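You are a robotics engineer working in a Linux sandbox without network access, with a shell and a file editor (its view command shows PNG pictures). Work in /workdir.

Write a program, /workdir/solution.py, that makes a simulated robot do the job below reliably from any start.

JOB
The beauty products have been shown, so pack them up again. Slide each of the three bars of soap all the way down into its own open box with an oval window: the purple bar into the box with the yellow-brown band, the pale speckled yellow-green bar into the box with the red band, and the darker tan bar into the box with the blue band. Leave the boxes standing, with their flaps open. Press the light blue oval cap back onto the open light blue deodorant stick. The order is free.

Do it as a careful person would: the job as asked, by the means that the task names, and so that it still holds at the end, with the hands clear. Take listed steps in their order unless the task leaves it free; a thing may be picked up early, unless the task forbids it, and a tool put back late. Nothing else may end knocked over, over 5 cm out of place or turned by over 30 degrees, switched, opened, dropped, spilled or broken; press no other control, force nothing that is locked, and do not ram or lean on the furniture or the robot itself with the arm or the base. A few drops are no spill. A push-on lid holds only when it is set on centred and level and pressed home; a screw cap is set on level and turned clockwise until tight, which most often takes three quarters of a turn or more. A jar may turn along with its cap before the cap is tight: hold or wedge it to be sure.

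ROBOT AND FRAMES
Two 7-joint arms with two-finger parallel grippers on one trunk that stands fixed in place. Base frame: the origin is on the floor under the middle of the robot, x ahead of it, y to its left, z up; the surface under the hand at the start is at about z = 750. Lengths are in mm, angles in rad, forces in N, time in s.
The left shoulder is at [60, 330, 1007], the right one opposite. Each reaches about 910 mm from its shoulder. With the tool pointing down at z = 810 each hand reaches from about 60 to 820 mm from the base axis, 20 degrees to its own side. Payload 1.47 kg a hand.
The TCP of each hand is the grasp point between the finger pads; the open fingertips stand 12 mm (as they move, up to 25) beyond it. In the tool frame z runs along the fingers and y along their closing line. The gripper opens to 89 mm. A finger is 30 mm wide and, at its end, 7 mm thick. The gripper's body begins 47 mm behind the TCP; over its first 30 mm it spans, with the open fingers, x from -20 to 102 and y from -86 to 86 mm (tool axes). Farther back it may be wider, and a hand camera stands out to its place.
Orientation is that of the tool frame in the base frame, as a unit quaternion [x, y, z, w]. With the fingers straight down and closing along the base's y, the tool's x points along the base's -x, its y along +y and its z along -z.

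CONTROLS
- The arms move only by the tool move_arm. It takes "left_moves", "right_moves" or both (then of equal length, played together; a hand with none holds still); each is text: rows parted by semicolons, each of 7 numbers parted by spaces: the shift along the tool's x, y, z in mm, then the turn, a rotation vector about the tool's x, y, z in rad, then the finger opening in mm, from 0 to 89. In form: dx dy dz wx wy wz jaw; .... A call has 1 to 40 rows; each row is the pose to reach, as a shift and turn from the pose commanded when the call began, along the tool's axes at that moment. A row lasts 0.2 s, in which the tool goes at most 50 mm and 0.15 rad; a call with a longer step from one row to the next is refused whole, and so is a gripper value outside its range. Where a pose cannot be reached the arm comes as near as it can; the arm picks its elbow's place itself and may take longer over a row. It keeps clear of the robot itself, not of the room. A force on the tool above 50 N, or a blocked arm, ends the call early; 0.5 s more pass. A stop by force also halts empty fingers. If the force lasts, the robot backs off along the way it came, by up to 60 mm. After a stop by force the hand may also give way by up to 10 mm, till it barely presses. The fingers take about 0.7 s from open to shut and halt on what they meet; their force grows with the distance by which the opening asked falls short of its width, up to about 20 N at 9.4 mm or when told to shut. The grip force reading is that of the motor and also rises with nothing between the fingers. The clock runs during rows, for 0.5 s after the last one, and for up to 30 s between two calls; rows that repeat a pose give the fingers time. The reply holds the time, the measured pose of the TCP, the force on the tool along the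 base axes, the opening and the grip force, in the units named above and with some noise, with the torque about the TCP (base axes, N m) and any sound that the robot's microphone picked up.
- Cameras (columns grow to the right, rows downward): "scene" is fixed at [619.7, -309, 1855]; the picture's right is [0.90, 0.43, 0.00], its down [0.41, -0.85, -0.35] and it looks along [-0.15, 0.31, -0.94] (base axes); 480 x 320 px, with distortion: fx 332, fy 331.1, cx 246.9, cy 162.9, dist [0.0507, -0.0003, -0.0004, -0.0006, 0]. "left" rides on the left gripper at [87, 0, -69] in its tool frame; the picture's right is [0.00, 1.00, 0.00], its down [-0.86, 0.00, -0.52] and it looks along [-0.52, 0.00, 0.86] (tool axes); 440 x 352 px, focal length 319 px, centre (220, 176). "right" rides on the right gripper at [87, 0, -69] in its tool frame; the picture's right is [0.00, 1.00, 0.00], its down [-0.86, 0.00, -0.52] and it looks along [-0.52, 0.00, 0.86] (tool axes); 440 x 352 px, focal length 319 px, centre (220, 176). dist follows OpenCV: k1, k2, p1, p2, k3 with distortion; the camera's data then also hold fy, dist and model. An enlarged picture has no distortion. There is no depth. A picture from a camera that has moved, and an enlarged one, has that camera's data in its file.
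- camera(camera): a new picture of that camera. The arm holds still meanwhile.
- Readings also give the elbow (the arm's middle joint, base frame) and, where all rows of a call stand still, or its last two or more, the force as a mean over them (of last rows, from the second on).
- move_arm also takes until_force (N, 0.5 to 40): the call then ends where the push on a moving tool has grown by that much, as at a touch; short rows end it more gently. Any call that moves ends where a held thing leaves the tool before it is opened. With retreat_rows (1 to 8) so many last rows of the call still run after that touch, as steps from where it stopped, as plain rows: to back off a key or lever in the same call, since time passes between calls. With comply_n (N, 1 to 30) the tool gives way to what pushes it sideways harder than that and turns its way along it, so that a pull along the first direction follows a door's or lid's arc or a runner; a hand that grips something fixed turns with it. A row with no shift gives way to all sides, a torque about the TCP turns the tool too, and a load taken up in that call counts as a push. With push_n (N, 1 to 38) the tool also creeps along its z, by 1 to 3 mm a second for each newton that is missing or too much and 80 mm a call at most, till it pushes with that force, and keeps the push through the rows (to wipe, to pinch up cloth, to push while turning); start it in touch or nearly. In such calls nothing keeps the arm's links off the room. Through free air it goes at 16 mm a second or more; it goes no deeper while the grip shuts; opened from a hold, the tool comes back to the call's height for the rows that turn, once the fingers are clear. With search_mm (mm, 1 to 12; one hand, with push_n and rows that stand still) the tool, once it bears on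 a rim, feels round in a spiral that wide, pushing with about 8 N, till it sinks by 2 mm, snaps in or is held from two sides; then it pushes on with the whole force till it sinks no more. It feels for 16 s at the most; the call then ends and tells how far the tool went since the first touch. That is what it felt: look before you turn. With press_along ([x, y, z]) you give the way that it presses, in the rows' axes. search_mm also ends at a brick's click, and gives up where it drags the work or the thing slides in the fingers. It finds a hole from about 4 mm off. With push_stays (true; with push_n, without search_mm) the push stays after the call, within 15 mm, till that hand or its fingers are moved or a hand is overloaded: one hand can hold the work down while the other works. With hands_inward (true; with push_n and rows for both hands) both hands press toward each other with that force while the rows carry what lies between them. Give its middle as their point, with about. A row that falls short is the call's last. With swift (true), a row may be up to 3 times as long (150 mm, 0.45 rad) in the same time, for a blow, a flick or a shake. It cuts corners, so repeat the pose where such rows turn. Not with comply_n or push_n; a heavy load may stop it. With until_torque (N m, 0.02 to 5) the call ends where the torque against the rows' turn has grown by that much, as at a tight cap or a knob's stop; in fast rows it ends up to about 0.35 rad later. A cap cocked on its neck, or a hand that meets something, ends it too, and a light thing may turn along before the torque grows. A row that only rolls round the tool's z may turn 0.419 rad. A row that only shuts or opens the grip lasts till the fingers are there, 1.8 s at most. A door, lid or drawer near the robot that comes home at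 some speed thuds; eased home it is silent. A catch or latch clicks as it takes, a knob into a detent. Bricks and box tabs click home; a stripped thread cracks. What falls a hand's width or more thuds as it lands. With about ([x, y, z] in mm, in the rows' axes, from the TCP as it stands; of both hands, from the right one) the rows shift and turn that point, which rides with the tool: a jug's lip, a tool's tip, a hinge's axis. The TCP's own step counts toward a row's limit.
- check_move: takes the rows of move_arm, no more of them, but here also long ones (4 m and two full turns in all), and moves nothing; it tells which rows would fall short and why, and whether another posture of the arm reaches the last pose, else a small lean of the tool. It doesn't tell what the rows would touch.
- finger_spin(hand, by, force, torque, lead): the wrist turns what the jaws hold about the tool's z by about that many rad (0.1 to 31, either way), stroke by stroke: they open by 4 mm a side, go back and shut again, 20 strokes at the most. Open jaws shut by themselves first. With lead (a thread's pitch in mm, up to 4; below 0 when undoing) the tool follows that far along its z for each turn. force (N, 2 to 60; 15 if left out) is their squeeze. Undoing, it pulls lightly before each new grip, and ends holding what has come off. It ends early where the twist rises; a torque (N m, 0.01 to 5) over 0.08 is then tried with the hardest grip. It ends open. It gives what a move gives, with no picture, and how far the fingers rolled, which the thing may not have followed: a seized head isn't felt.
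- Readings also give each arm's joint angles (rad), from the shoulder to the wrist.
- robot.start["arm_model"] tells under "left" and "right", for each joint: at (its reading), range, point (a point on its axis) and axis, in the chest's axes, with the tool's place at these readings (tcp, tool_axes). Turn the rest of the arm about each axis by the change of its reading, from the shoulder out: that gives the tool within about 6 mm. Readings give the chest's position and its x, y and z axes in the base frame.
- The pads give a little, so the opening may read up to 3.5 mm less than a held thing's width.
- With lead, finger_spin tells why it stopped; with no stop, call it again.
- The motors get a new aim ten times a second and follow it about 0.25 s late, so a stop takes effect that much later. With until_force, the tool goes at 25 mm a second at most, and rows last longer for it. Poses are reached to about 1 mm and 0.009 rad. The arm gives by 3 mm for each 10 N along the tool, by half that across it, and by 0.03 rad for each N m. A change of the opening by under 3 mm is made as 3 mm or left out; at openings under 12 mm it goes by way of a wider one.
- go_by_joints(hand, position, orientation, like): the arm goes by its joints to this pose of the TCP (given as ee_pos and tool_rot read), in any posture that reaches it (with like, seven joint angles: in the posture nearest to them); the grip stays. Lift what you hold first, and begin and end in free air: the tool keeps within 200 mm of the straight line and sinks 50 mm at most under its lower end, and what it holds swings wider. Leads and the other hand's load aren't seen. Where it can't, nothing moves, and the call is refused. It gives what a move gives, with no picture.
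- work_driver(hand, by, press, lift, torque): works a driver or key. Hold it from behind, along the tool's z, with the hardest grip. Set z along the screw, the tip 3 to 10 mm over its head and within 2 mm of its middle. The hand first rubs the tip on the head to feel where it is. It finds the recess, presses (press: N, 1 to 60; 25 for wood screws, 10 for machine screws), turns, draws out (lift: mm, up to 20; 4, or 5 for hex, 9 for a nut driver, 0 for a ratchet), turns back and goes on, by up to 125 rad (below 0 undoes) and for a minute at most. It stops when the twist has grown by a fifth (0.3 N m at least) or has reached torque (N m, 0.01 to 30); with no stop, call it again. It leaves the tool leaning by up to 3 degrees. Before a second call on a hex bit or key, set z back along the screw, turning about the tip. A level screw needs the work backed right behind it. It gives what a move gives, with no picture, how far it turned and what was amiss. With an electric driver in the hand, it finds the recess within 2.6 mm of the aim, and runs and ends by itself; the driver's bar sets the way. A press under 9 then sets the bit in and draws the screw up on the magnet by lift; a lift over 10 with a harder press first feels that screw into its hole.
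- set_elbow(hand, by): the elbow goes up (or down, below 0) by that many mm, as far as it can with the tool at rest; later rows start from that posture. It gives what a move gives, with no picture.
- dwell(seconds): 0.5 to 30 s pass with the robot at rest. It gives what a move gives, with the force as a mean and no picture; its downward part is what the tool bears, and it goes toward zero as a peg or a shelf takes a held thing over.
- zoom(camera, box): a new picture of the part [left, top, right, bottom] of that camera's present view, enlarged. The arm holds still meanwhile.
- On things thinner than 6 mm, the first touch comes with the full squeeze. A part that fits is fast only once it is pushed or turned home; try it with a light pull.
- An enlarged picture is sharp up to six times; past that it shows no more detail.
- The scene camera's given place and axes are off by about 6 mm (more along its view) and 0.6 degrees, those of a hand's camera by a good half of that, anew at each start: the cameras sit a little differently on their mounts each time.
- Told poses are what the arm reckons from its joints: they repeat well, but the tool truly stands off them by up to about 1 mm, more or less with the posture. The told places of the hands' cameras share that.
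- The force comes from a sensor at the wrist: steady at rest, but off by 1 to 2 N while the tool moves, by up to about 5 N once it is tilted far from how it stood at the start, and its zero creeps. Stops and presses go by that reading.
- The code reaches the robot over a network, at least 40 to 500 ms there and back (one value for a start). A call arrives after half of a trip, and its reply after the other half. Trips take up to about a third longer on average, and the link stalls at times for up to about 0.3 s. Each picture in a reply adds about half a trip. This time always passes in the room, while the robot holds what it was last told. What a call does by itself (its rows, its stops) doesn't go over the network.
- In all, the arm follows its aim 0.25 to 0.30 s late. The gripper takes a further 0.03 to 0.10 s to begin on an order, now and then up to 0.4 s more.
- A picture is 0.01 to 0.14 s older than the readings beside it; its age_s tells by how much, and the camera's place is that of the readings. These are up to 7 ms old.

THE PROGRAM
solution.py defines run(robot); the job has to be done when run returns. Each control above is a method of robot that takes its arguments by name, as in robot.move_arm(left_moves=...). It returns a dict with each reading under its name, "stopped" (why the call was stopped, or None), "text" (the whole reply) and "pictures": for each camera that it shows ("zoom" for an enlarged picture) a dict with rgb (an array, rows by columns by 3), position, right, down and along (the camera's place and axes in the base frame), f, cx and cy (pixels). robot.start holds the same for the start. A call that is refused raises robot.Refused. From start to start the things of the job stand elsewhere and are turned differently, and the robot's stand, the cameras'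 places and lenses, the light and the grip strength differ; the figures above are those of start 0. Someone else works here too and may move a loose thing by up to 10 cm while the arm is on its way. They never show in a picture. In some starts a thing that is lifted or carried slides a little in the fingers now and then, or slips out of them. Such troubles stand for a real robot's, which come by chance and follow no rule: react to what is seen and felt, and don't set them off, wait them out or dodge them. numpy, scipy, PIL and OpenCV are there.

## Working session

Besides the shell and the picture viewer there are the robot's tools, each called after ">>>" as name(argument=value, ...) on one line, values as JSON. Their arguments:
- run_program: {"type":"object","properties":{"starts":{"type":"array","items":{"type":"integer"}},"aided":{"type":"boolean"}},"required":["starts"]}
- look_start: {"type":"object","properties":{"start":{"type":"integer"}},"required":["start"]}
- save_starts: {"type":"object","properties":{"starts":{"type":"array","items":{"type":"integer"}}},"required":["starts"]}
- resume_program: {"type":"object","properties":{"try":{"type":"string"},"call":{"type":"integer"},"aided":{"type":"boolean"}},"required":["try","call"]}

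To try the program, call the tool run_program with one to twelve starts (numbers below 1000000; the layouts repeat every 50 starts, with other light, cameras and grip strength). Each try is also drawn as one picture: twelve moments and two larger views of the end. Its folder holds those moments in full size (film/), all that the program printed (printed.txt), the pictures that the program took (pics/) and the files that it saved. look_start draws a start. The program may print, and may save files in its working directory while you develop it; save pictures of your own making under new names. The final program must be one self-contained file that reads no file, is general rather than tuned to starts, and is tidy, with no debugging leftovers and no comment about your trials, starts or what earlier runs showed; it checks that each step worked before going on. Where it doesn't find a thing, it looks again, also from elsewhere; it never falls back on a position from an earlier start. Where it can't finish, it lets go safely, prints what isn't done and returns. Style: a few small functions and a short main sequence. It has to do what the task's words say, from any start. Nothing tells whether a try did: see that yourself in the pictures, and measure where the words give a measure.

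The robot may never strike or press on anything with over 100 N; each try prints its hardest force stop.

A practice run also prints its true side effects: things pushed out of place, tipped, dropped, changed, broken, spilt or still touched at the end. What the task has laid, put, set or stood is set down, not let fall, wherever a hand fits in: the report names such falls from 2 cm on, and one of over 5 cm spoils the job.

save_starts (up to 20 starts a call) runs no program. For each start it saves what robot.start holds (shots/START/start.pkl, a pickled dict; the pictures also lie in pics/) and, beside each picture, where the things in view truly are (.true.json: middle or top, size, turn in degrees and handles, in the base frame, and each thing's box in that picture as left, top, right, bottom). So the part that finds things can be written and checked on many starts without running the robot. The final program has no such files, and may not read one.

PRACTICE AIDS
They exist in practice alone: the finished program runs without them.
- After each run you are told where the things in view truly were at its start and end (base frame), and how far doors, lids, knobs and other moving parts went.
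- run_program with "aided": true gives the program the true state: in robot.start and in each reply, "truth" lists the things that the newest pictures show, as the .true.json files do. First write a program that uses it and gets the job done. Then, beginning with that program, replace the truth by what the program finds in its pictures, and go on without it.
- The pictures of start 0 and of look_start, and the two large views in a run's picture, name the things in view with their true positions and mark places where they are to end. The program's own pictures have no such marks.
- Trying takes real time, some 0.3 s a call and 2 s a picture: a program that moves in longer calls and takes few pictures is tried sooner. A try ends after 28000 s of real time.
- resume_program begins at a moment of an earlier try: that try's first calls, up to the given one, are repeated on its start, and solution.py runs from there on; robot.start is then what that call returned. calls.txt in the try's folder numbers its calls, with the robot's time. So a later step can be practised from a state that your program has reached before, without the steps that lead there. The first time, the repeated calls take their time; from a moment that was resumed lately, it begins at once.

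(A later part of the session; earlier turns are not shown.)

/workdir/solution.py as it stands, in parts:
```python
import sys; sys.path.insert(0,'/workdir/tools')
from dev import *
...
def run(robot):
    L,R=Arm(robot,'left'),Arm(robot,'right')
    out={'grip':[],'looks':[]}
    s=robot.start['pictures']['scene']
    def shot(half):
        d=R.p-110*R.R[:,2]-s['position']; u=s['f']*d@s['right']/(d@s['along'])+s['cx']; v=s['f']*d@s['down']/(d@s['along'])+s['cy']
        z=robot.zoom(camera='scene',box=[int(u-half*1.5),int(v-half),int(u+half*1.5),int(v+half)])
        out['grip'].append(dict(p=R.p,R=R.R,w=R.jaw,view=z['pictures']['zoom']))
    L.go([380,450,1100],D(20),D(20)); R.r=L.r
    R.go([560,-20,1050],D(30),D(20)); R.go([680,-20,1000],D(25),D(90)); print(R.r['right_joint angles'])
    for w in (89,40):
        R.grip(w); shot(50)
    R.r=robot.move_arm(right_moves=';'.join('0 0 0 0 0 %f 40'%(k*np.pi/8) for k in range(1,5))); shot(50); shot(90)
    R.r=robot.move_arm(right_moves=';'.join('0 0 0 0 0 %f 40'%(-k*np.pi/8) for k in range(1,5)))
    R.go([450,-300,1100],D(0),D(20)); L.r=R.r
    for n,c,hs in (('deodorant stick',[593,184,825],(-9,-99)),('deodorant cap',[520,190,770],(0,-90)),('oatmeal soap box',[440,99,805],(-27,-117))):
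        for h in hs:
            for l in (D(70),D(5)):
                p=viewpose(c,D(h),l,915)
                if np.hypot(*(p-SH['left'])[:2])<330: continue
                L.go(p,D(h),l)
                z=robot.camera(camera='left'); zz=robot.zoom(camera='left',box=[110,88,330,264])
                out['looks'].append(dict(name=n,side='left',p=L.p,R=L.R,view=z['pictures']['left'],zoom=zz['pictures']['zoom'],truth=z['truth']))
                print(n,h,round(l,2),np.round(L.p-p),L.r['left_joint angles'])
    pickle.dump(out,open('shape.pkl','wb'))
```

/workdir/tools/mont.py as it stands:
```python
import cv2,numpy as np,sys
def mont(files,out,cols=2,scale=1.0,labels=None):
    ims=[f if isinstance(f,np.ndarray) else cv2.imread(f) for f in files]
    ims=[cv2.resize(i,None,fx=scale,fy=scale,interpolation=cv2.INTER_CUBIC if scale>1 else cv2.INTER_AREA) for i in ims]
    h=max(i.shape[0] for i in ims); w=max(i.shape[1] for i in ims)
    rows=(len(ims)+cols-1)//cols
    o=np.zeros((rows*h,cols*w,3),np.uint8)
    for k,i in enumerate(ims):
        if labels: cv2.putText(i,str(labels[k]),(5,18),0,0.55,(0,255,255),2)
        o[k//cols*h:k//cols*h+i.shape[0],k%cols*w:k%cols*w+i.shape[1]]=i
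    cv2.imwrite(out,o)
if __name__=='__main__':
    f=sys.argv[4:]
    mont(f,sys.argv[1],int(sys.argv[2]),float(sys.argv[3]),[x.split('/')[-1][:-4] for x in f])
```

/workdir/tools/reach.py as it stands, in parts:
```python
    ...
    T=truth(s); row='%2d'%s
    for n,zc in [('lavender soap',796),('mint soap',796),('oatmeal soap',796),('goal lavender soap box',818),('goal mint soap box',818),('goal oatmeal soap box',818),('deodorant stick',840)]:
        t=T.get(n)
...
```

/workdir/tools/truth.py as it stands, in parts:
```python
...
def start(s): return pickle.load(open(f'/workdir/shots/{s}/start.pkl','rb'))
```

View /workdir/view/a.png

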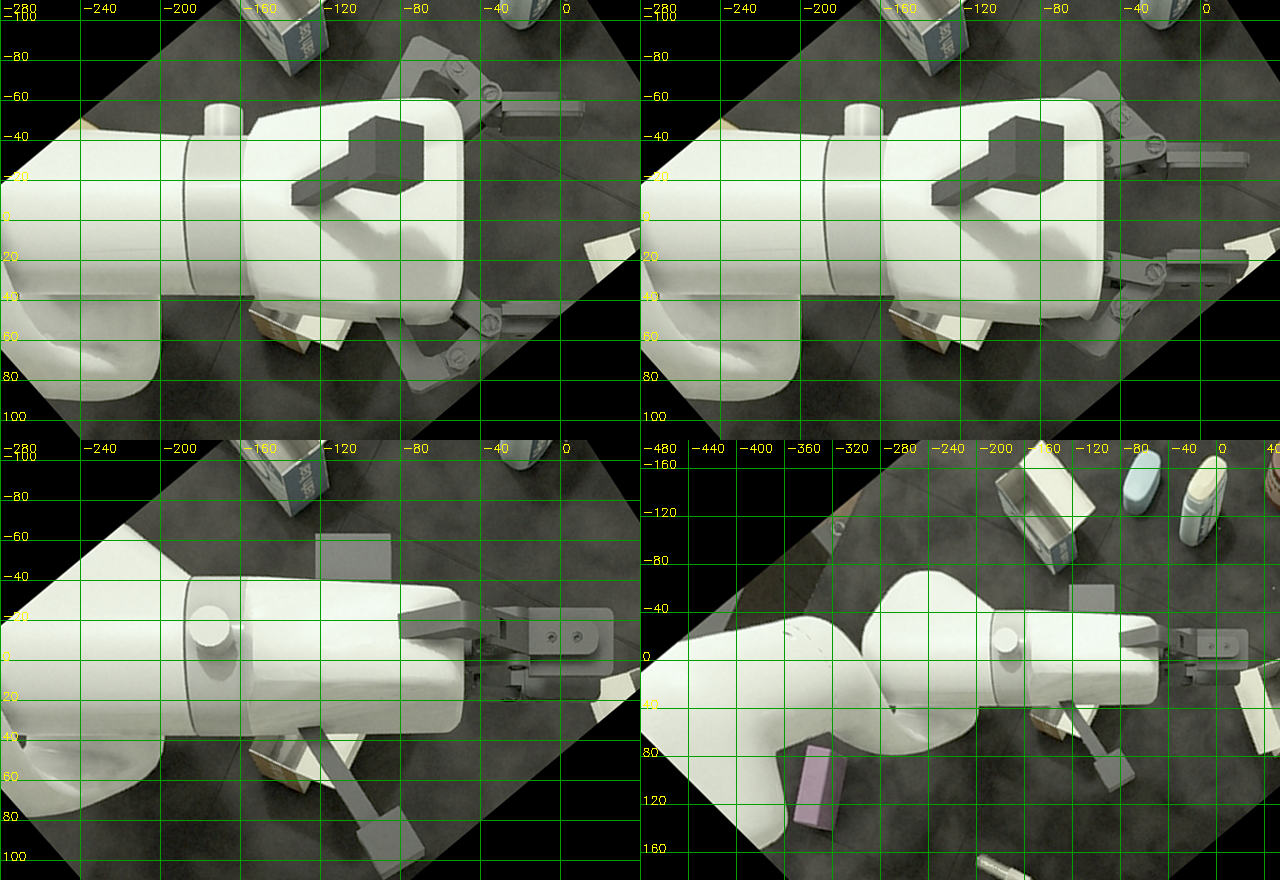

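View /workdir/view/b.png

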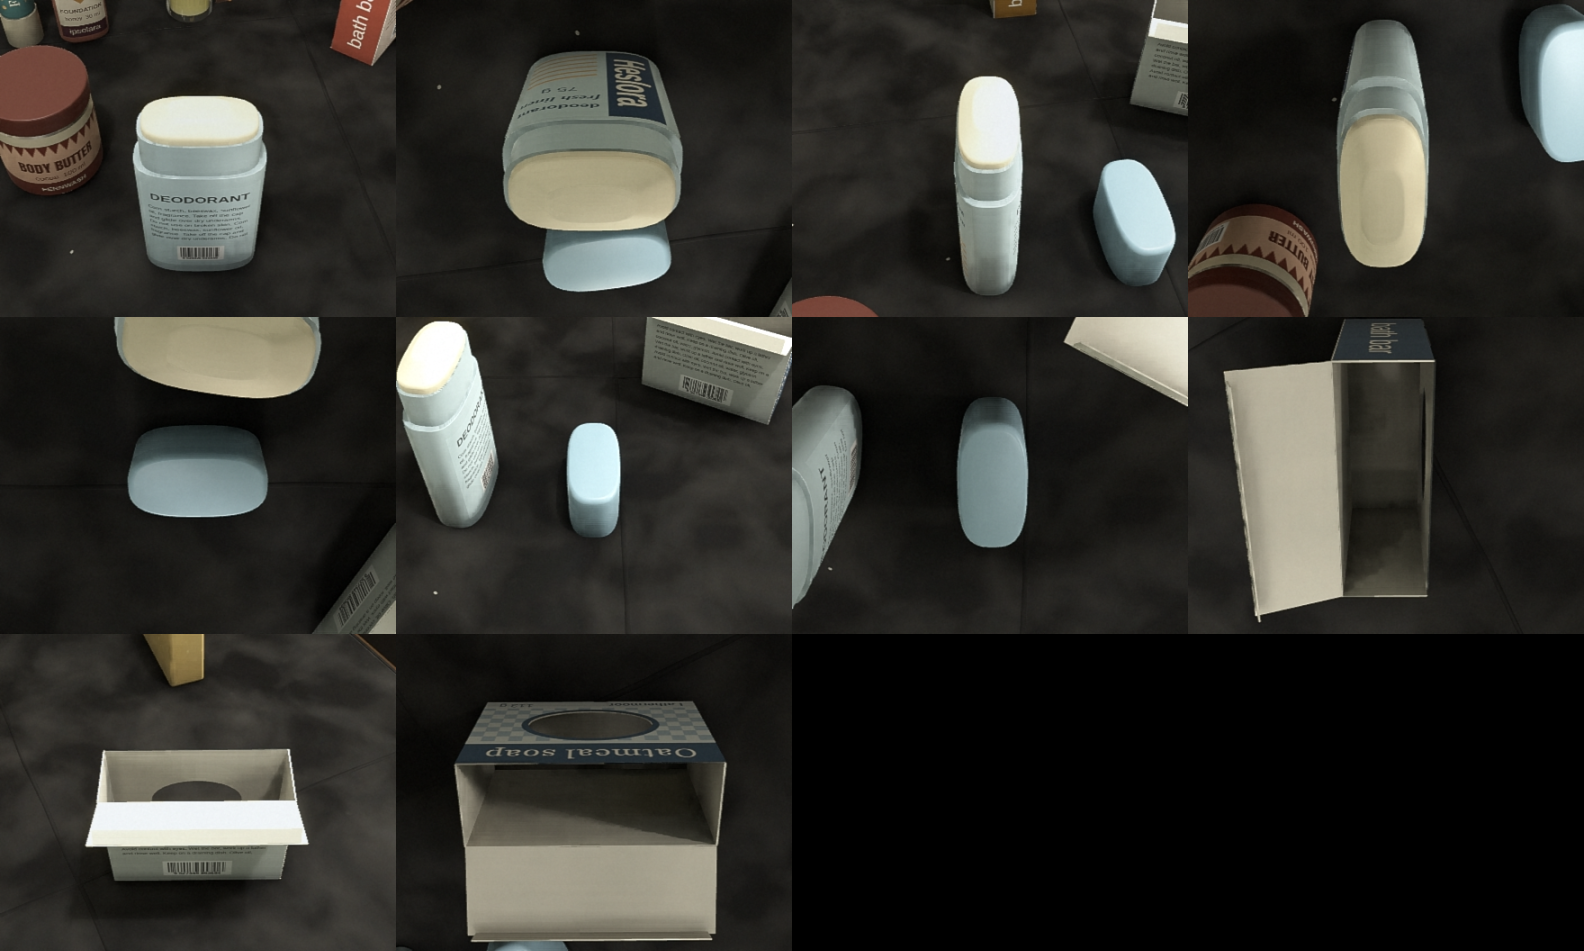

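```bash
cd /workdir
mkdir -p src; cat > src/10_head.py <<'E'
"""Put three bars of soap into their boxes and press the cap onto the deodorant stick.

Things are found by fitting their outlines to pictures: roughly in the scene camera, finely in the
hand cameras. Poses are 4 x 4 matrices; a thing's origin is the middle of its foot. Units: mm, rad.
"""
from dataclasses import dataclass, field, replace
from itertools import product

import cv2
import numpy as np
from scipy import ndimage
from scipy.spatial.transform import Rotation

TABLE = 750.0
UP = np.array([0.0, 0.0, 1.0])


class Trouble(Exception):
    """A step did not work; the message says which."""


# ---------------------------------------------------------------- geometry

def wrap(angle):
    return (angle + np.pi) % (2 * np.pi) - np.pi


def level(angle):
    return np.array([np.cos(angle), np.sin(angle), 0.0])


def frame(shift=(0, 0, 0), turn=(0, 0, 0)):
    pose = np.eye(4)
    pose[:3, :3], pose[:3, 3] = Rotation.from_rotvec(turn).as_matrix(), shift
    return pose


def standing(x, y, yaw, z=TABLE):
    return frame((x, y, z), UP * yaw)


def apply(pose, points):
    return points @ pose[:3, :3].T + pose[:3, 3]


def offset(start, end):
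    """Shift and rotation vector that lead from one pose to another, in the axes of the first."""
    step = np.linalg.inv(start) @ end
    return np.r_[step[:3, 3], Rotation.from_matrix(step[:3, :3]).as_rotvec()]


def yaw_of(pose):
    return np.arctan2(pose[1, 0], pose[0, 0])


def apart(a, b):
    return np.linalg.norm(a[:2, 3] - b[:2, 3])


def block(xs, ys, zs):
    return np.array(list(product(xs, ys, zs)), float)


E
cat > src/20_shapes.py <<'E'
# ---------------------------------------------------------------- the things

@dataclass(eq=False)
class Shape:
    size: tuple    # length, thickness and height as it stands
    layers: list   # convex parts as corner points; a layer hides those after it

    @property
    def points(self):
        return np.vstack([part for layer in self.layers for part in layer])


def oval(length, thickness, z, power=3.0):
    ring = np.array([level(a)[:2] for a in np.arange(48) * np.pi / 24])
    ring /= np.linalg.norm(ring, power, axis=1, keepdims=True)
    return np.c_[ring * (length / 2, thickness / 2), np.full(48, z)]


def soap_shape(length, thickness=25.0, height=56.0, radius=2.0):
    ball = block(*[(-1, 0, 1)] * 3)
    ball = np.delete(ball, 13, axis=0)
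    ball *= radius / np.linalg.norm(ball, axis=1, keepdims=True)
    core = block(*[(radius - side / 2, side / 2 - radius) for side in (length, thickness, height)])
    corners = np.vstack([c + ball[(ball * c >= 0).all(axis=1)] for c in core])
    return Shape((length, thickness, height), [[corners + UP * height / 2]])


def box_shape(length, thickness=32.0, height=66.0, hinge=0.5, flap=32.0, tab=12.0, inset=1.0, angle=0.349):
    """An open box; its flap stands out on the +y side and ends in a tab that points up."""
    ends, sides = (-length / 2, length / 2), (-thickness / 2, thickness / 2)
    root = np.array([thickness / 2, height + hinge])
    fold = root + flap * level(angle)[:2]
    tip = fold + tab * level(angle + np.pi / 2)[:2]
    sheet = lambda a, b, cut: np.array([(x, *p) for x in (ends[0] + cut, ends[1] - cut) for p in (a, b)])
    return Shape((length, thickness, height), [[sheet(root, fold, 0), sheet(fold, tip, inset)],
                                              [block(ends, sides, [height])], [block(ends, sides, (0, height))]])


def cap_shape(l=57.0, t=28.4, h=33.5, r=2.0, power=3.0):
    return Shape((l, t, h), [[np.vstack([oval(l, t, 0, power), oval(l, t, h - r, power), oval(l - .6 * r, t - .6 * r, h - .3 * r, power), oval(l - 2 * r, t - 2 * r, h, power)])]])


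def stick_shape(l=56.0, t=28.0, s=79.0, neck=4.0, n=98.0, dome=3.0, d=103.0, foot=0.0, power=3.0):
    return Shape((l, t, 105.0), [[np.vstack([oval(l - foot, t - foot, 0, power), oval(l, t, 4, power), oval(l, t, s, power)]),
                                  np.vstack([oval(l - neck, t - neck, s, power), oval(l - neck, t - neck, n, power), oval(l - neck - dome, t - neck - dome, d, power)])]])


E
cat > src/30_vision.py <<'E'
# ---------------------------------------------------------------- outlines in pictures

@dataclass(eq=False)
class View:
    rgb: np.ndarray
    pose: np.ndarray   # the camera: x right, y down, z along its view
    f: float
    centre: np.ndarray
    covers: list = field(default_factory=list)   # convex outlines of fingers and what they hold

    def project(self, points):
        local = (points - self.pose[:3, 3]) @ self.pose[:3, :3]
        return self.f * local[..., :2] / np.maximum(local[..., 2:], 1.0) + self.centre

    def shows(self, pixels, margin=2):
        return ((pixels >= margin) & (pixels < np.array(self.rgb.shape[1::-1]) - 1 - margin)).all(axis=-1)

    def hull(self, points):
        pixels = self.project(points)
        order = cv2.convexHull(pixels.astype(np.float32), returnPoints=False).ravel()
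        return pixels[order], order

    def scale(self, point):
        """Pixels for each mm at that point."""
        return self.f / max((point - self.pose[:3, 3]) @ self.pose[:3, 2], 1.0)


def to_view(picture):
    pose = np.eye(4)
    pose[:3] = np.column_stack([picture[key] for key in ("right", "down", "along", "position")])
    pose[:3, :3] = Rotation.from_matrix(pose[:3, :3]).as_matrix()
    return View(picture["rgb"].astype(np.float32), pose, picture["f"], np.array([picture["cx"], picture["cy"]]) - 0.5)


def sample(image, pixels):
    grid = pixels.astype(np.float32).reshape(-1, pixels.shape[-2], 2)
    values = cv2.remap(image, grid, None, cv2.INTER_LINEAR, borderMode=cv2.BORDER_REPLICATE)
    return values.reshape(pixels.shape[:-1] + image.shape[2:])


def outward(hull):
    step = np.roll(hull, -1, axis=0) - hull
    length = np.linalg.norm(step, axis=1) + 1e-9
    return np.c_[step[:, 1], -step[:, 0]] / length[:, None], length


def inside(hull, pixels, margin=0.0):
    normals = outward(hull)[0]
    return (pixels @ normals.T - (hull * normals).sum(axis=1)).max(axis=-1) < margin


def outline(shape, pose, view, spacing=2.0):
    """Points on the visible outline of a shape, the outline's normals in the picture, and the share seen."""
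    points, normals, hulls = [], [], []
    spacing *= view.scale(pose[:3, 3])
    for layer in shape.layers:
        parts = [apply(pose, part) for part in layer]
        traced = [view.hull(part) for part in parts]
        hulls += [hull for hull, _ in traced]
        for part, (hull, order) in zip(parts, traced):
            normal, length = outward(hull)
            along = np.interp(np.arange(spacing / 2, length.sum(), spacing), np.r_[0, length.cumsum()],
                              np.arange(len(hull) + 1))
            i, t = along.astype(int), (along % 1)[:, None]
            spots = part[order[i]] * (1 - t) + part[np.roll(order, -1)[i]] * t
            beside, free = view.project(spots) + normal[i], np.ones(len(i), bool)
            for other in hulls:
                if other is not hull:
                    free &= ~inside(other, beside)
            points.append(spots[free])
            normals.append(normal[i][free])
    points, normals = np.vstack(points), np.vstack(normals)
    pixels = view.project(points)
    seen = view.shows(pixels)
    for cover in view.covers:
        seen &= ~inside(cover, pixels, 4)
    return points[seen], normals[seen], seen.sum() / max(len(seen), 1)


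def nearest_edges(view, pixels, normals, reach):
    """How far along each normal the best edge lies, in pixels, and how clear it is, from 0 to 1."""
    steps = np.arange(-np.ceil(reach) - 1.5, np.ceil(reach) + 1.6, 0.5)
    spots = pixels[:, None] + steps[:, None] * normals[:, None]
    colours = sum(sample(view.rgb, spots + k * normals[:, None, ::-1] * (1, -1)) for k in (-1, 0, 1)) / 3
    slope = np.sqrt(((colours[:, 4:] - colours[:, :-4]) ** 2).mean(axis=2))
    contrast = slope / (colours[:, 2:-2].mean(axis=2) + 30)
    peak = (slope[:, 1:-1] >= slope[:, :-2]) & (slope[:, 1:-1] >= slope[:, 2:])
    merit = peak * np.sqrt(contrast[:, 1:-1]) * np.exp(-0.5 * (steps[3:-3] / reach) ** 2)
    row, best = np.arange(len(pixels)), merit.argmax(axis=1) + 1
    left, middle, right = (slope[row, best + k] for k in (-1, 0, 1))
    shift = steps[best + 2] + 0.25 * np.clip((left - right) / (left - 2 * middle + right - 1e-6), -1, 1)
    return shift, peak.any(axis=1) * np.clip(contrast[row, best] / 0.2 - 0.3, 0, 1)


ON_TABLE = np.array([50, 50, 1.0, 0.004, 0.004, 1.0])   # how far a pose may give in a fit, in its own axes
CAMERA_FIXED = np.full(6, 1e-6)
CAMERA_LOOSE = np.array([3.5, 3.5, 3.5, 0.006, 0.006, 0.006])


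def fit(shape, start, views, slack=ON_TABLE, camera_slack=CAMERA_FIXED, reaches=(4, 3, 2, 1.5, 1, 1)):
    """Pull a pose onto the edges in the views; gives it, the share of outline on edges, and the camera's error."""
    prior, state, support = 1 / np.r_[slack, camera_slack] ** 2, np.zeros(12), 0.0
    for reach in reaches:
        pose = start @ frame(state[:3], state[3:6])
        matrix, vector, hits = np.diag(prior), -prior * state, []
        for view in views:
            view = replace(view, pose=view.pose @ frame(state[6:9], state[9:]))
            points, normals, _ = outline(shape, pose, view)
            if len(points) < 12:
                return start, 0.0, np.eye(4)
            scale = view.scale(pose[:3, 3])
            shift, clear = nearest_edges(view, view.project(points), normals, max(reach * scale, 1.5))
            local = apply(np.linalg.inv(view.pose), points)
            push = np.c_[normals, -(normals * local[:, :2]).sum(axis=1) / local[:, 2]] * view.f / local[:, 2:]
            own = push @ view.pose[:3, :3].T @ start[:3, :3]
            lever = (points - pose[:3, 3]) @ start[:3, :3]
            slopes = np.c_[own, np.cross(lever, own), -push, -np.cross(local, push)]
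            weight = clear / (1 + (shift / max(0.5 * reach * scale, 0.7)) ** 2) / max(scale, 1) ** 2
            matrix += slopes.T @ (slopes * weight[:, None])
            vector += slopes.T @ (weight * shift)
            hits.append(np.mean(np.sqrt(clear) * (np.abs(shift) < max(0.8 * scale, 0.9))))
        state += np.linalg.solve(matrix, vector)
        support = min(hits)
    return start @ frame(state[:3], state[3:6]), support, frame(state[6:9], state[9:])


def edge_map(view):
    """How steeply the brightness changes along the columns and the rows, relative to itself."""
    grey = cv2.GaussianBlur(np.log(view.rgb.mean(axis=2) + 30), (0, 0), 1.2)
    return np.dstack([cv2.Sobel(grey, cv2.CV_32F, *way, scale=1 / 8) for way in ((1, 0), (0, 1))])


def search(shape, view, edges, guess, span, yaws, step=3.0):
    """Slide and turn a pose over the table; gives the places where its outline meets most edges, best first."""
    grid = np.arange(-span, span + 0.1, step)
    shifts, found = block(grid, grid, [0]), []
    for yaw in yaws:
        pose = guess @ frame(turn=UP * yaw)
        points, normals, seen = outline(shape, pose, view, 5.0)
        if seen > 0.3:
            slope = (sample(edges, view.project(points + shifts[:, None])) * normals).sum(axis=2)
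            merit = np.minimum(np.abs(slope) / 0.15, 1).mean(axis=1)
            found.append((merit.max(), frame(shifts[merit.argmax()]) @ pose))
    return sorted(found, key=lambda item: -item[0])


E
cat > tools/build.sh <<'E'
cd /workdir; cat src/[0-9]*.py > tools/sol.py
E
sh tools/build.sh
cat > tools/data.py <<'E'
import sys; sys.path.insert(0,'/workdir/tools')
import pickle,glob,numpy as np,cv2
from sol import *
from mont import mont
def load(pat):
    out={}
    for f in sorted(glob.glob('/workdir/runs/'+pat)):
        d=pickle.load(open(f,'rb')); T={}
        for t in d.get('truth',[])+[t for L in d.get('looks',[]) for t in L['truth']]:
            if t['name'].endswith(('soap','soap box','deodorant cap','stick')):
                c=t.get('centre') or t['top']; T[t['name']]=standing(c[0],c[1],np.radians(t['yaw']))
        d['T']=T; out[f.split('/')[3]]=d
    return out
def draw(view,items,S=1):
    im=cv2.resize(np.clip(view.rgb,0,255).astype(np.uint8)[...,::-1].copy(),None,fx=S,fy=S)
    for shape,pose in items:
        p,n,_=outline(shape,pose,view)
        for u in (view.project(p)+.5)*S-.5: cv2.circle(im,(int(u[0]*16),int(u[1]*16)),12,(0,255,0),-1,cv2.LINE_AA,4)
    for c in view.covers: cv2.polylines(im,[(c*S).astype(np.int32)],True,(255,0,0))
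    return im
E
cat > /tmp/f.py <<'E'
import sys; sys.path.insert(0,'/workdir/tools')
from data import *
np.set_printoptions(precision=2,suppress=True,linewidth=160)
SH={'lavender soap':soap_shape(81),'oatmeal soap':soap_shape(81),'mint soap':soap_shape(78),'lavender soap box':box_shape(88),'oatmeal soap box':box_shape(88),'mint soap box':box_shape(86),'deodorant cap':cap_shape(),'deodorant stick':stick_shape()}
Dd={**load('008*/survey.pkl'),**load('009*/shape.pkl')}
ims=[]
for k,d in Dd.items():
    for L in d['looks']:
        if '108' in k and L['side']=='left': continue
        v=to_view(L['view']); sh=SH[L['name']]; T=d['T'][L['name']]
        m,p=search(sh,v,edge_map(v),T,12,np.radians([-4,0,4]))[0]
        p,sup,cam=fit(sh,p,[v],camera_slack=CAMERA_LOOSE)
        if '009' in k or sup<0.6:
            print(k,L['name'],L['side'],round(m,2),round(sup,2),offset(T,p)[[0,1,2,5]]*[1,1,1,57.3])
            v.pose=v.pose@cam; ims.append(draw(v,[(sh,p)],2)[120:580,200:680])
mont(ims[:20],'/workdir/view/a.png',4,0.9)
E
python3 /tmp/f.py
```

```text
008_start108 lavender soap box right 0.52 0.54 [ 1.64 -2.47 -0.28  0.3 ]Traceback (most recent call last):
  File "/tmp/f.py", line 10, in <module>
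    v=to_view(L['view']); sh=SH[L['name']]; T=d['T'][L['name']]
                             ~~^^^^^^^^^^^
KeyError: 'lipstick'
```

View /workdir/view/a.png

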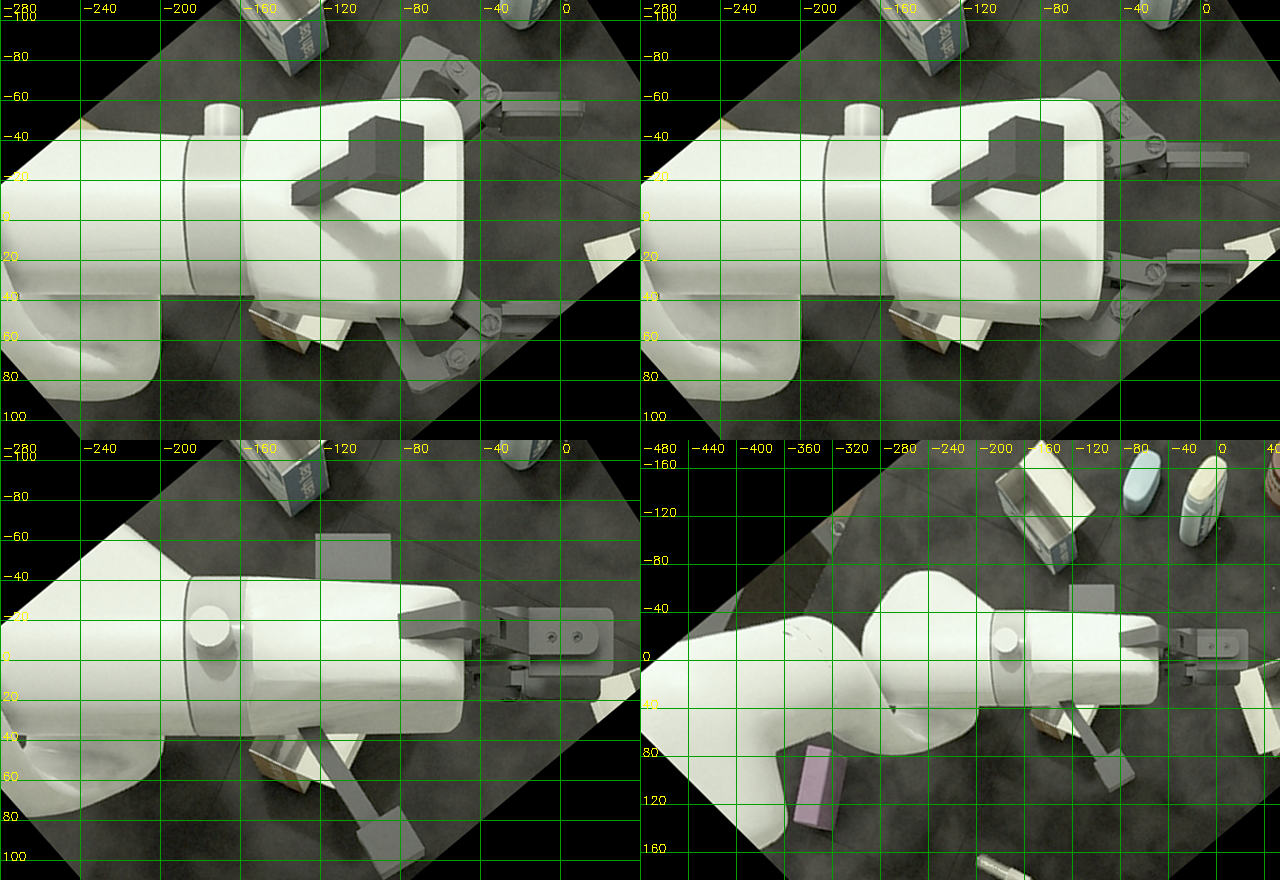

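```bash
cd /workdir && ls -la . src tools && cat src/*.py
```

```text
.:
total 44
drwxr-xr-x  9 agent agent 4096 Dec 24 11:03 .
drwxr-xr-x 22 root  root  4096 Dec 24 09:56 ..
drwxr-xr-x  2 agent agent 4096 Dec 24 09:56 pics
drwxr-xr-x 16 agent agent 4096 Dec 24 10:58 runs
drwxr-xr-x 52 agent agent 4096 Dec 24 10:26 shots
-rw-r--r--  1 agent agent 1749 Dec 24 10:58 solution.py
drwxr-xr-x  2 agent agent 4096 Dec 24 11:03 src
drwxr-xr-x  3 agent agent 4096 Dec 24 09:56 start0
drwxr-xr-x  3 agent agent 4096 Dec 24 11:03 tools
drwxr-xr-x  2 agent agent 4096 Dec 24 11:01 view

src:
total 24
drwxr-xr-x 2 agent agent 4096 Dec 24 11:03 .
drwxr-xr-x 9 agent agent 4096 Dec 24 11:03 ..
-rw-r--r-- 1 agent agent 1588 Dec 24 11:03 10_head.py
-rw-r--r-- 1 agent agent 2464 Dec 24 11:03 20_shapes.py
-rw-r--r-- 1 agent agent 7235 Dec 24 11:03 30_vision.py

tools:
total 48
drwxr-xr-x 3 agent agent  4096 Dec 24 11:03 .
drwxr-xr-x 9 agent agent  4096 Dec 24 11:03 ..
drwxr-xr-x 2 agent agent  4096 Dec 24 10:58 __pycache__
-rw-r--r-- 1 agent agent    46 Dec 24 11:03 build.sh
-rw-r--r-- 1 agent agent   970 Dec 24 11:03 data.py
-rw-r--r-- 1 agent agent  3072 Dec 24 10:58 dev.py
-rw-r--r-- 1 agent agent   758 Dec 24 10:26 mont.py
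-rw-r--r-- 1 agent agent  1392 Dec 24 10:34 reach.py
-rw-r--r-- 1 agent agent 11287 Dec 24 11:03 sol.py
-rw-r--r-- 1 agent agent   425 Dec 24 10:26 truth.py
"""Put three bars of soap into their boxes and press the cap onto the deodorant stick.

Things are found by fitting their outlines to pictures: roughly in the scene camera, finely in the
hand cameras. Poses are 4 x 4 matrices; a thing's origin is the middle of its foot. Units: mm, rad.
"""
from dataclasses import dataclass, field, replace
from itertools import product

import cv2
import numpy as np
from scipy import ndimage
from scipy.spatial.transform import Rotation

TABLE = 750.0
UP = np.array([0.0, 0.0, 1.0])


class Trouble(Exception):
    """A step did not work; the message says which."""


# ---------------------------------------------------------------- geometry

def wrap(angle):
    return (angle + np.pi) % (2 * np.pi) - np.pi


def level(angle):
    return np.array([np.cos(angle), np.sin(angle), 0.0])


def frame(shift=(0, 0, 0), turn=(0, 0, 0)):
    pose = np.eye(4)
    pose[:3, :3], pose[:3, 3] = Rotation.from_rotvec(turn).as_matrix(), shift
    return pose


def standing(x, y, yaw, z=TABLE):
    return frame((x, y, z), UP * yaw)


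def apply(pose, points):
    return points @ pose[:3, :3].T + pose[:3, 3]


def offset(start, end):
    """Shift and rotation vector that lead from one pose to another, in the axes of the first."""
    step = np.linalg.inv(start) @ end
    return np.r_[step[:3, 3], Rotation.from_matrix(step[:3, :3]).as_rotvec()]


def yaw_of(pose):
    return np.arctan2(pose[1, 0], pose[0, 0])


def apart(a, b):
    return np.linalg.norm(a[:2, 3] - b[:2, 3])


def block(xs, ys, zs):
    return np.array(list(product(xs, ys, zs)), float)


# ---------------------------------------------------------------- the things

@dataclass(eq=False)
class Shape:
    size: tuple    # length, thickness and height as it stands
    layers: list   # convex parts as corner points; a layer hides those after it

    @property
    def points(self):
        return np.vstack([part for layer in self.layers for part in layer])


def oval(length, thickness, z, power=3.0):
    ring = np.array([level(a)[:2] for a in np.arange(48) * np.pi / 24])
    ring /= np.linalg.norm(ring, power, axis=1, keepdims=True)
    return np.c_[ring * (length / 2, thickness / 2), np.full(48, z)]


def soap_shape(length, thickness=25.0, height=56.0, radius=2.0):
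    ball = block(*[(-1, 0, 1)] * 3)
    ball = np.delete(ball, 13, axis=0)
    ball *= radius / np.linalg.norm(ball, axis=1, keepdims=True)
    core = block(*[(radius - side / 2, side / 2 - radius) for side in (length, thickness, height)])
    corners = np.vstack([c + ball[(ball * c >= 0).all(axis=1)] for c in core])
    return Shape((length, thickness, height), [[corners + UP * height / 2]])


def box_shape(length, thickness=32.0, height=66.0, hinge=0.5, flap=32.0, tab=12.0, inset=1.0, angle=0.349):
    """An open box; its flap stands out on the +y side and ends in a tab that points up."""
    ends, sides = (-length / 2, length / 2), (-thickness / 2, thickness / 2)
    root = np.array([thickness / 2, height + hinge])
    fold = root + flap * level(angle)[:2]
    tip = fold + tab * level(angle + np.pi / 2)[:2]
    sheet = lambda a, b, cut: np.array([(x, *p) for x in (ends[0] + cut, ends[1] - cut) for p in (a, b)])
    return Shape((length, thickness, height), [[sheet(root, fold, 0), sheet(fold, tip, inset)],
                                              [block(ends, sides, [height])], [block(ends, sides, (0, height))]])


def cap_shape(l=57.0, t=28.4, h=33.5, r=2.0, power=3.0):
    return Shape((l, t, h), [[np.vstack([oval(l, t, 0, power), oval(l, t, h - r, power), oval(l - .6 * r, t - .6 * r, h - .3 * r, power), oval(l - 2 * r, t - 2 * r, h, power)])]])


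def stick_shape(l=56.0, t=28.0, s=79.0, neck=4.0, n=98.0, dome=3.0, d=103.0, foot=0.0, power=3.0):
    return Shape((l, t, 105.0), [[np.vstack([oval(l - foot, t - foot, 0, power), oval(l, t, 4, power), oval(l, t, s, power)]),
                                  np.vstack([oval(l - neck, t - neck, s, power), oval(l - neck, t - neck, n, power), oval(l - neck - dome, t - neck - dome, d, power)])]])


# ---------------------------------------------------------------- outlines in pictures

@dataclass(eq=False)
class View:
    rgb: np.ndarray
    pose: np.ndarray   # the camera: x right, y down, z along its view
    f: float
    centre: np.ndarray
    covers: list = field(default_factory=list)   # convex outlines of fingers and what they hold

    def project(self, points):
        local = (points - self.pose[:3, 3]) @ self.pose[:3, :3]
        return self.f * local[..., :2] / np.maximum(local[..., 2:], 1.0) + self.centre

    def shows(self, pixels, margin=2):
        return ((pixels >= margin) & (pixels < np.array(self.rgb.shape[1::-1]) - 1 - margin)).all(axis=-1)

    def hull(self, points):
        pixels = self.project(points)
        order = cv2.convexHull(pixels.astype(np.float32), returnPoints=False).ravel()
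        return pixels[order], order

    def scale(self, point):
        """Pixels for each mm at that point."""
        return self.f / max((point - self.pose[:3, 3]) @ self.pose[:3, 2], 1.0)


def to_view(picture):
    pose = np.eye(4)
    pose[:3] = np.column_stack([picture[key] for key in ("right", "down", "along", "position")])
    pose[:3, :3] = Rotation.from_matrix(pose[:3, :3]).as_matrix()
    return View(picture["rgb"].astype(np.float32), pose, picture["f"], np.array([picture["cx"], picture["cy"]]) - 0.5)


def sample(image, pixels):
    grid = pixels.astype(np.float32).reshape(-1, pixels.shape[-2], 2)
    values = cv2.remap(image, grid, None, cv2.INTER_LINEAR, borderMode=cv2.BORDER_REPLICATE)
    return values.reshape(pixels.shape[:-1] + image.shape[2:])


def outward(hull):
    step = np.roll(hull, -1, axis=0) - hull
    length = np.linalg.norm(step, axis=1) + 1e-9
    return np.c_[step[:, 1], -step[:, 0]] / length[:, None], length


def inside(hull, pixels, margin=0.0):
    normals = outward(hull)[0]
    return (pixels @ normals.T - (hull * normals).sum(axis=1)).max(axis=-1) < margin


def outline(shape, pose, view, spacing=2.0):
    """Points on the visible outline of a shape, the outline's normals in the picture, and the share seen."""
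    points, normals, hulls = [], [], []
    spacing *= view.scale(pose[:3, 3])
    for layer in shape.layers:
        parts = [apply(pose, part) for part in layer]
        traced = [view.hull(part) for part in parts]
        hulls += [hull for hull, _ in traced]
        for part, (hull, order) in zip(parts, traced):
            normal, length = outward(hull)
            along = np.interp(np.arange(spacing / 2, length.sum(), spacing), np.r_[0, length.cumsum()],
                              np.arange(len(hull) + 1))
            i, t = along.astype(int), (along % 1)[:, None]
            spots = part[order[i]] * (1 - t) + part[np.roll(order, -1)[i]] * t
            beside, free = view.project(spots) + normal[i], np.ones(len(i), bool)
            for other in hulls:
                if other is not hull:
                    free &= ~inside(other, beside)
            points.append(spots[free])
            normals.append(normal[i][free])
    points, normals = np.vstack(points), np.vstack(normals)
    pixels = view.project(points)
    seen = view.shows(pixels)
    for cover in view.covers:
        seen &= ~inside(cover, pixels, 4)
    return points[seen], normals[seen], seen.sum() / max(len(seen), 1)


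def nearest_edges(view, pixels, normals, reach):
    """How far along each normal the best edge lies, in pixels, and how clear it is, from 0 to 1."""
    steps = np.arange(-np.ceil(reach) - 1.5, np.ceil(reach) + 1.6, 0.5)
    spots = pixels[:, None] + steps[:, None] * normals[:, None]
    colours = sum(sample(view.rgb, spots + k * normals[:, None, ::-1] * (1, -1)) for k in (-1, 0, 1)) / 3
    slope = np.sqrt(((colours[:, 4:] - colours[:, :-4]) ** 2).mean(axis=2))
    contrast = slope / (colours[:, 2:-2].mean(axis=2) + 30)
    peak = (slope[:, 1:-1] >= slope[:, :-2]) & (slope[:, 1:-1] >= slope[:, 2:])
    merit = peak * np.sqrt(contrast[:, 1:-1]) * np.exp(-0.5 * (steps[3:-3] / reach) ** 2)
    row, best = np.arange(len(pixels)), merit.argmax(axis=1) + 1
    left, middle, right = (slope[row, best + k] for k in (-1, 0, 1))
    shift = steps[best + 2] + 0.25 * np.clip((left - right) / (left - 2 * middle + right - 1e-6), -1, 1)
    return shift, peak.any(axis=1) * np.clip(contrast[row, best] / 0.2 - 0.3, 0, 1)


ON_TABLE = np.array([50, 50, 1.0, 0.004, 0.004, 1.0])   # how far a pose may give in a fit, in its own axes
CAMERA_FIXED = np.full(6, 1e-6)
CAMERA_LOOSE = np.array([3.5, 3.5, 3.5, 0.006, 0.006, 0.006])


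def fit(shape, start, views, slack=ON_TABLE, camera_slack=CAMERA_FIXED, reaches=(4, 3, 2, 1.5, 1, 1)):
    """Pull a pose onto the edges in the views; gives it, the share of outline on edges, and the camera's error."""
    prior, state, support = 1 / np.r_[slack, camera_slack] ** 2, np.zeros(12), 0.0
    for reach in reaches:
        pose = start @ frame(state[:3], state[3:6])
        matrix, vector, hits = np.diag(prior), -prior * state, []
        for view in views:
            view = replace(view, pose=view.pose @ frame(state[6:9], state[9:]))
            points, normals, _ = outline(shape, pose, view)
            if len(points) < 12:
                return start, 0.0, np.eye(4)
            scale = view.scale(pose[:3, 3])
            shift, clear = nearest_edges(view, view.project(points), normals, max(reach * scale, 1.5))
            local = apply(np.linalg.inv(view.pose), points)
            push = np.c_[normals, -(normals * local[:, :2]).sum(axis=1) / local[:, 2]] * view.f / local[:, 2:]
            own = push @ view.pose[:3, :3].T @ start[:3, :3]
            lever = (points - pose[:3, 3]) @ start[:3, :3]
            slopes = np.c_[own, np.cross(lever, own), -push, -np.cross(local, push)]
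            weight = clear / (1 + (shift / max(0.5 * reach * scale, 0.7)) ** 2) / max(scale, 1) ** 2
            matrix += slopes.T @ (slopes * weight[:, None])
            vector += slopes.T @ (weight * shift)
            hits.append(np.mean(np.sqrt(clear) * (np.abs(shift) < max(0.8 * scale, 0.9))))
        state += np.linalg.solve(matrix, vector)
        support = min(hits)
    return start @ frame(state[:3], state[3:6]), support, frame(state[6:9], state[9:])


def edge_map(view):
    """How steeply the brightness changes along the columns and the rows, relative to itself."""
    grey = cv2.GaussianBlur(np.log(view.rgb.mean(axis=2) + 30), (0, 0), 1.2)
    return np.dstack([cv2.Sobel(grey, cv2.CV_32F, *way, scale=1 / 8) for way in ((1, 0), (0, 1))])


def search(shape, view, edges, guess, span, yaws, step=3.0):
    """Slide and turn a pose over the table; gives the places where its outline meets most edges, best first."""
    grid = np.arange(-span, span + 0.1, step)
    shifts, found = block(grid, grid, [0]), []
    for yaw in yaws:
        pose = guess @ frame(turn=UP * yaw)
        points, normals, seen = outline(shape, pose, view, 5.0)
        if seen > 0.3:
            slope = (sample(edges, view.project(points + shifts[:, None])) * normals).sum(axis=2)
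            merit = np.minimum(np.abs(slope) / 0.15, 1).mean(axis=1)
            found.append((merit.max(), frame(shifts[merit.argmax()]) @ pose))
    return sorted(found, key=lambda item: -item[0])
```

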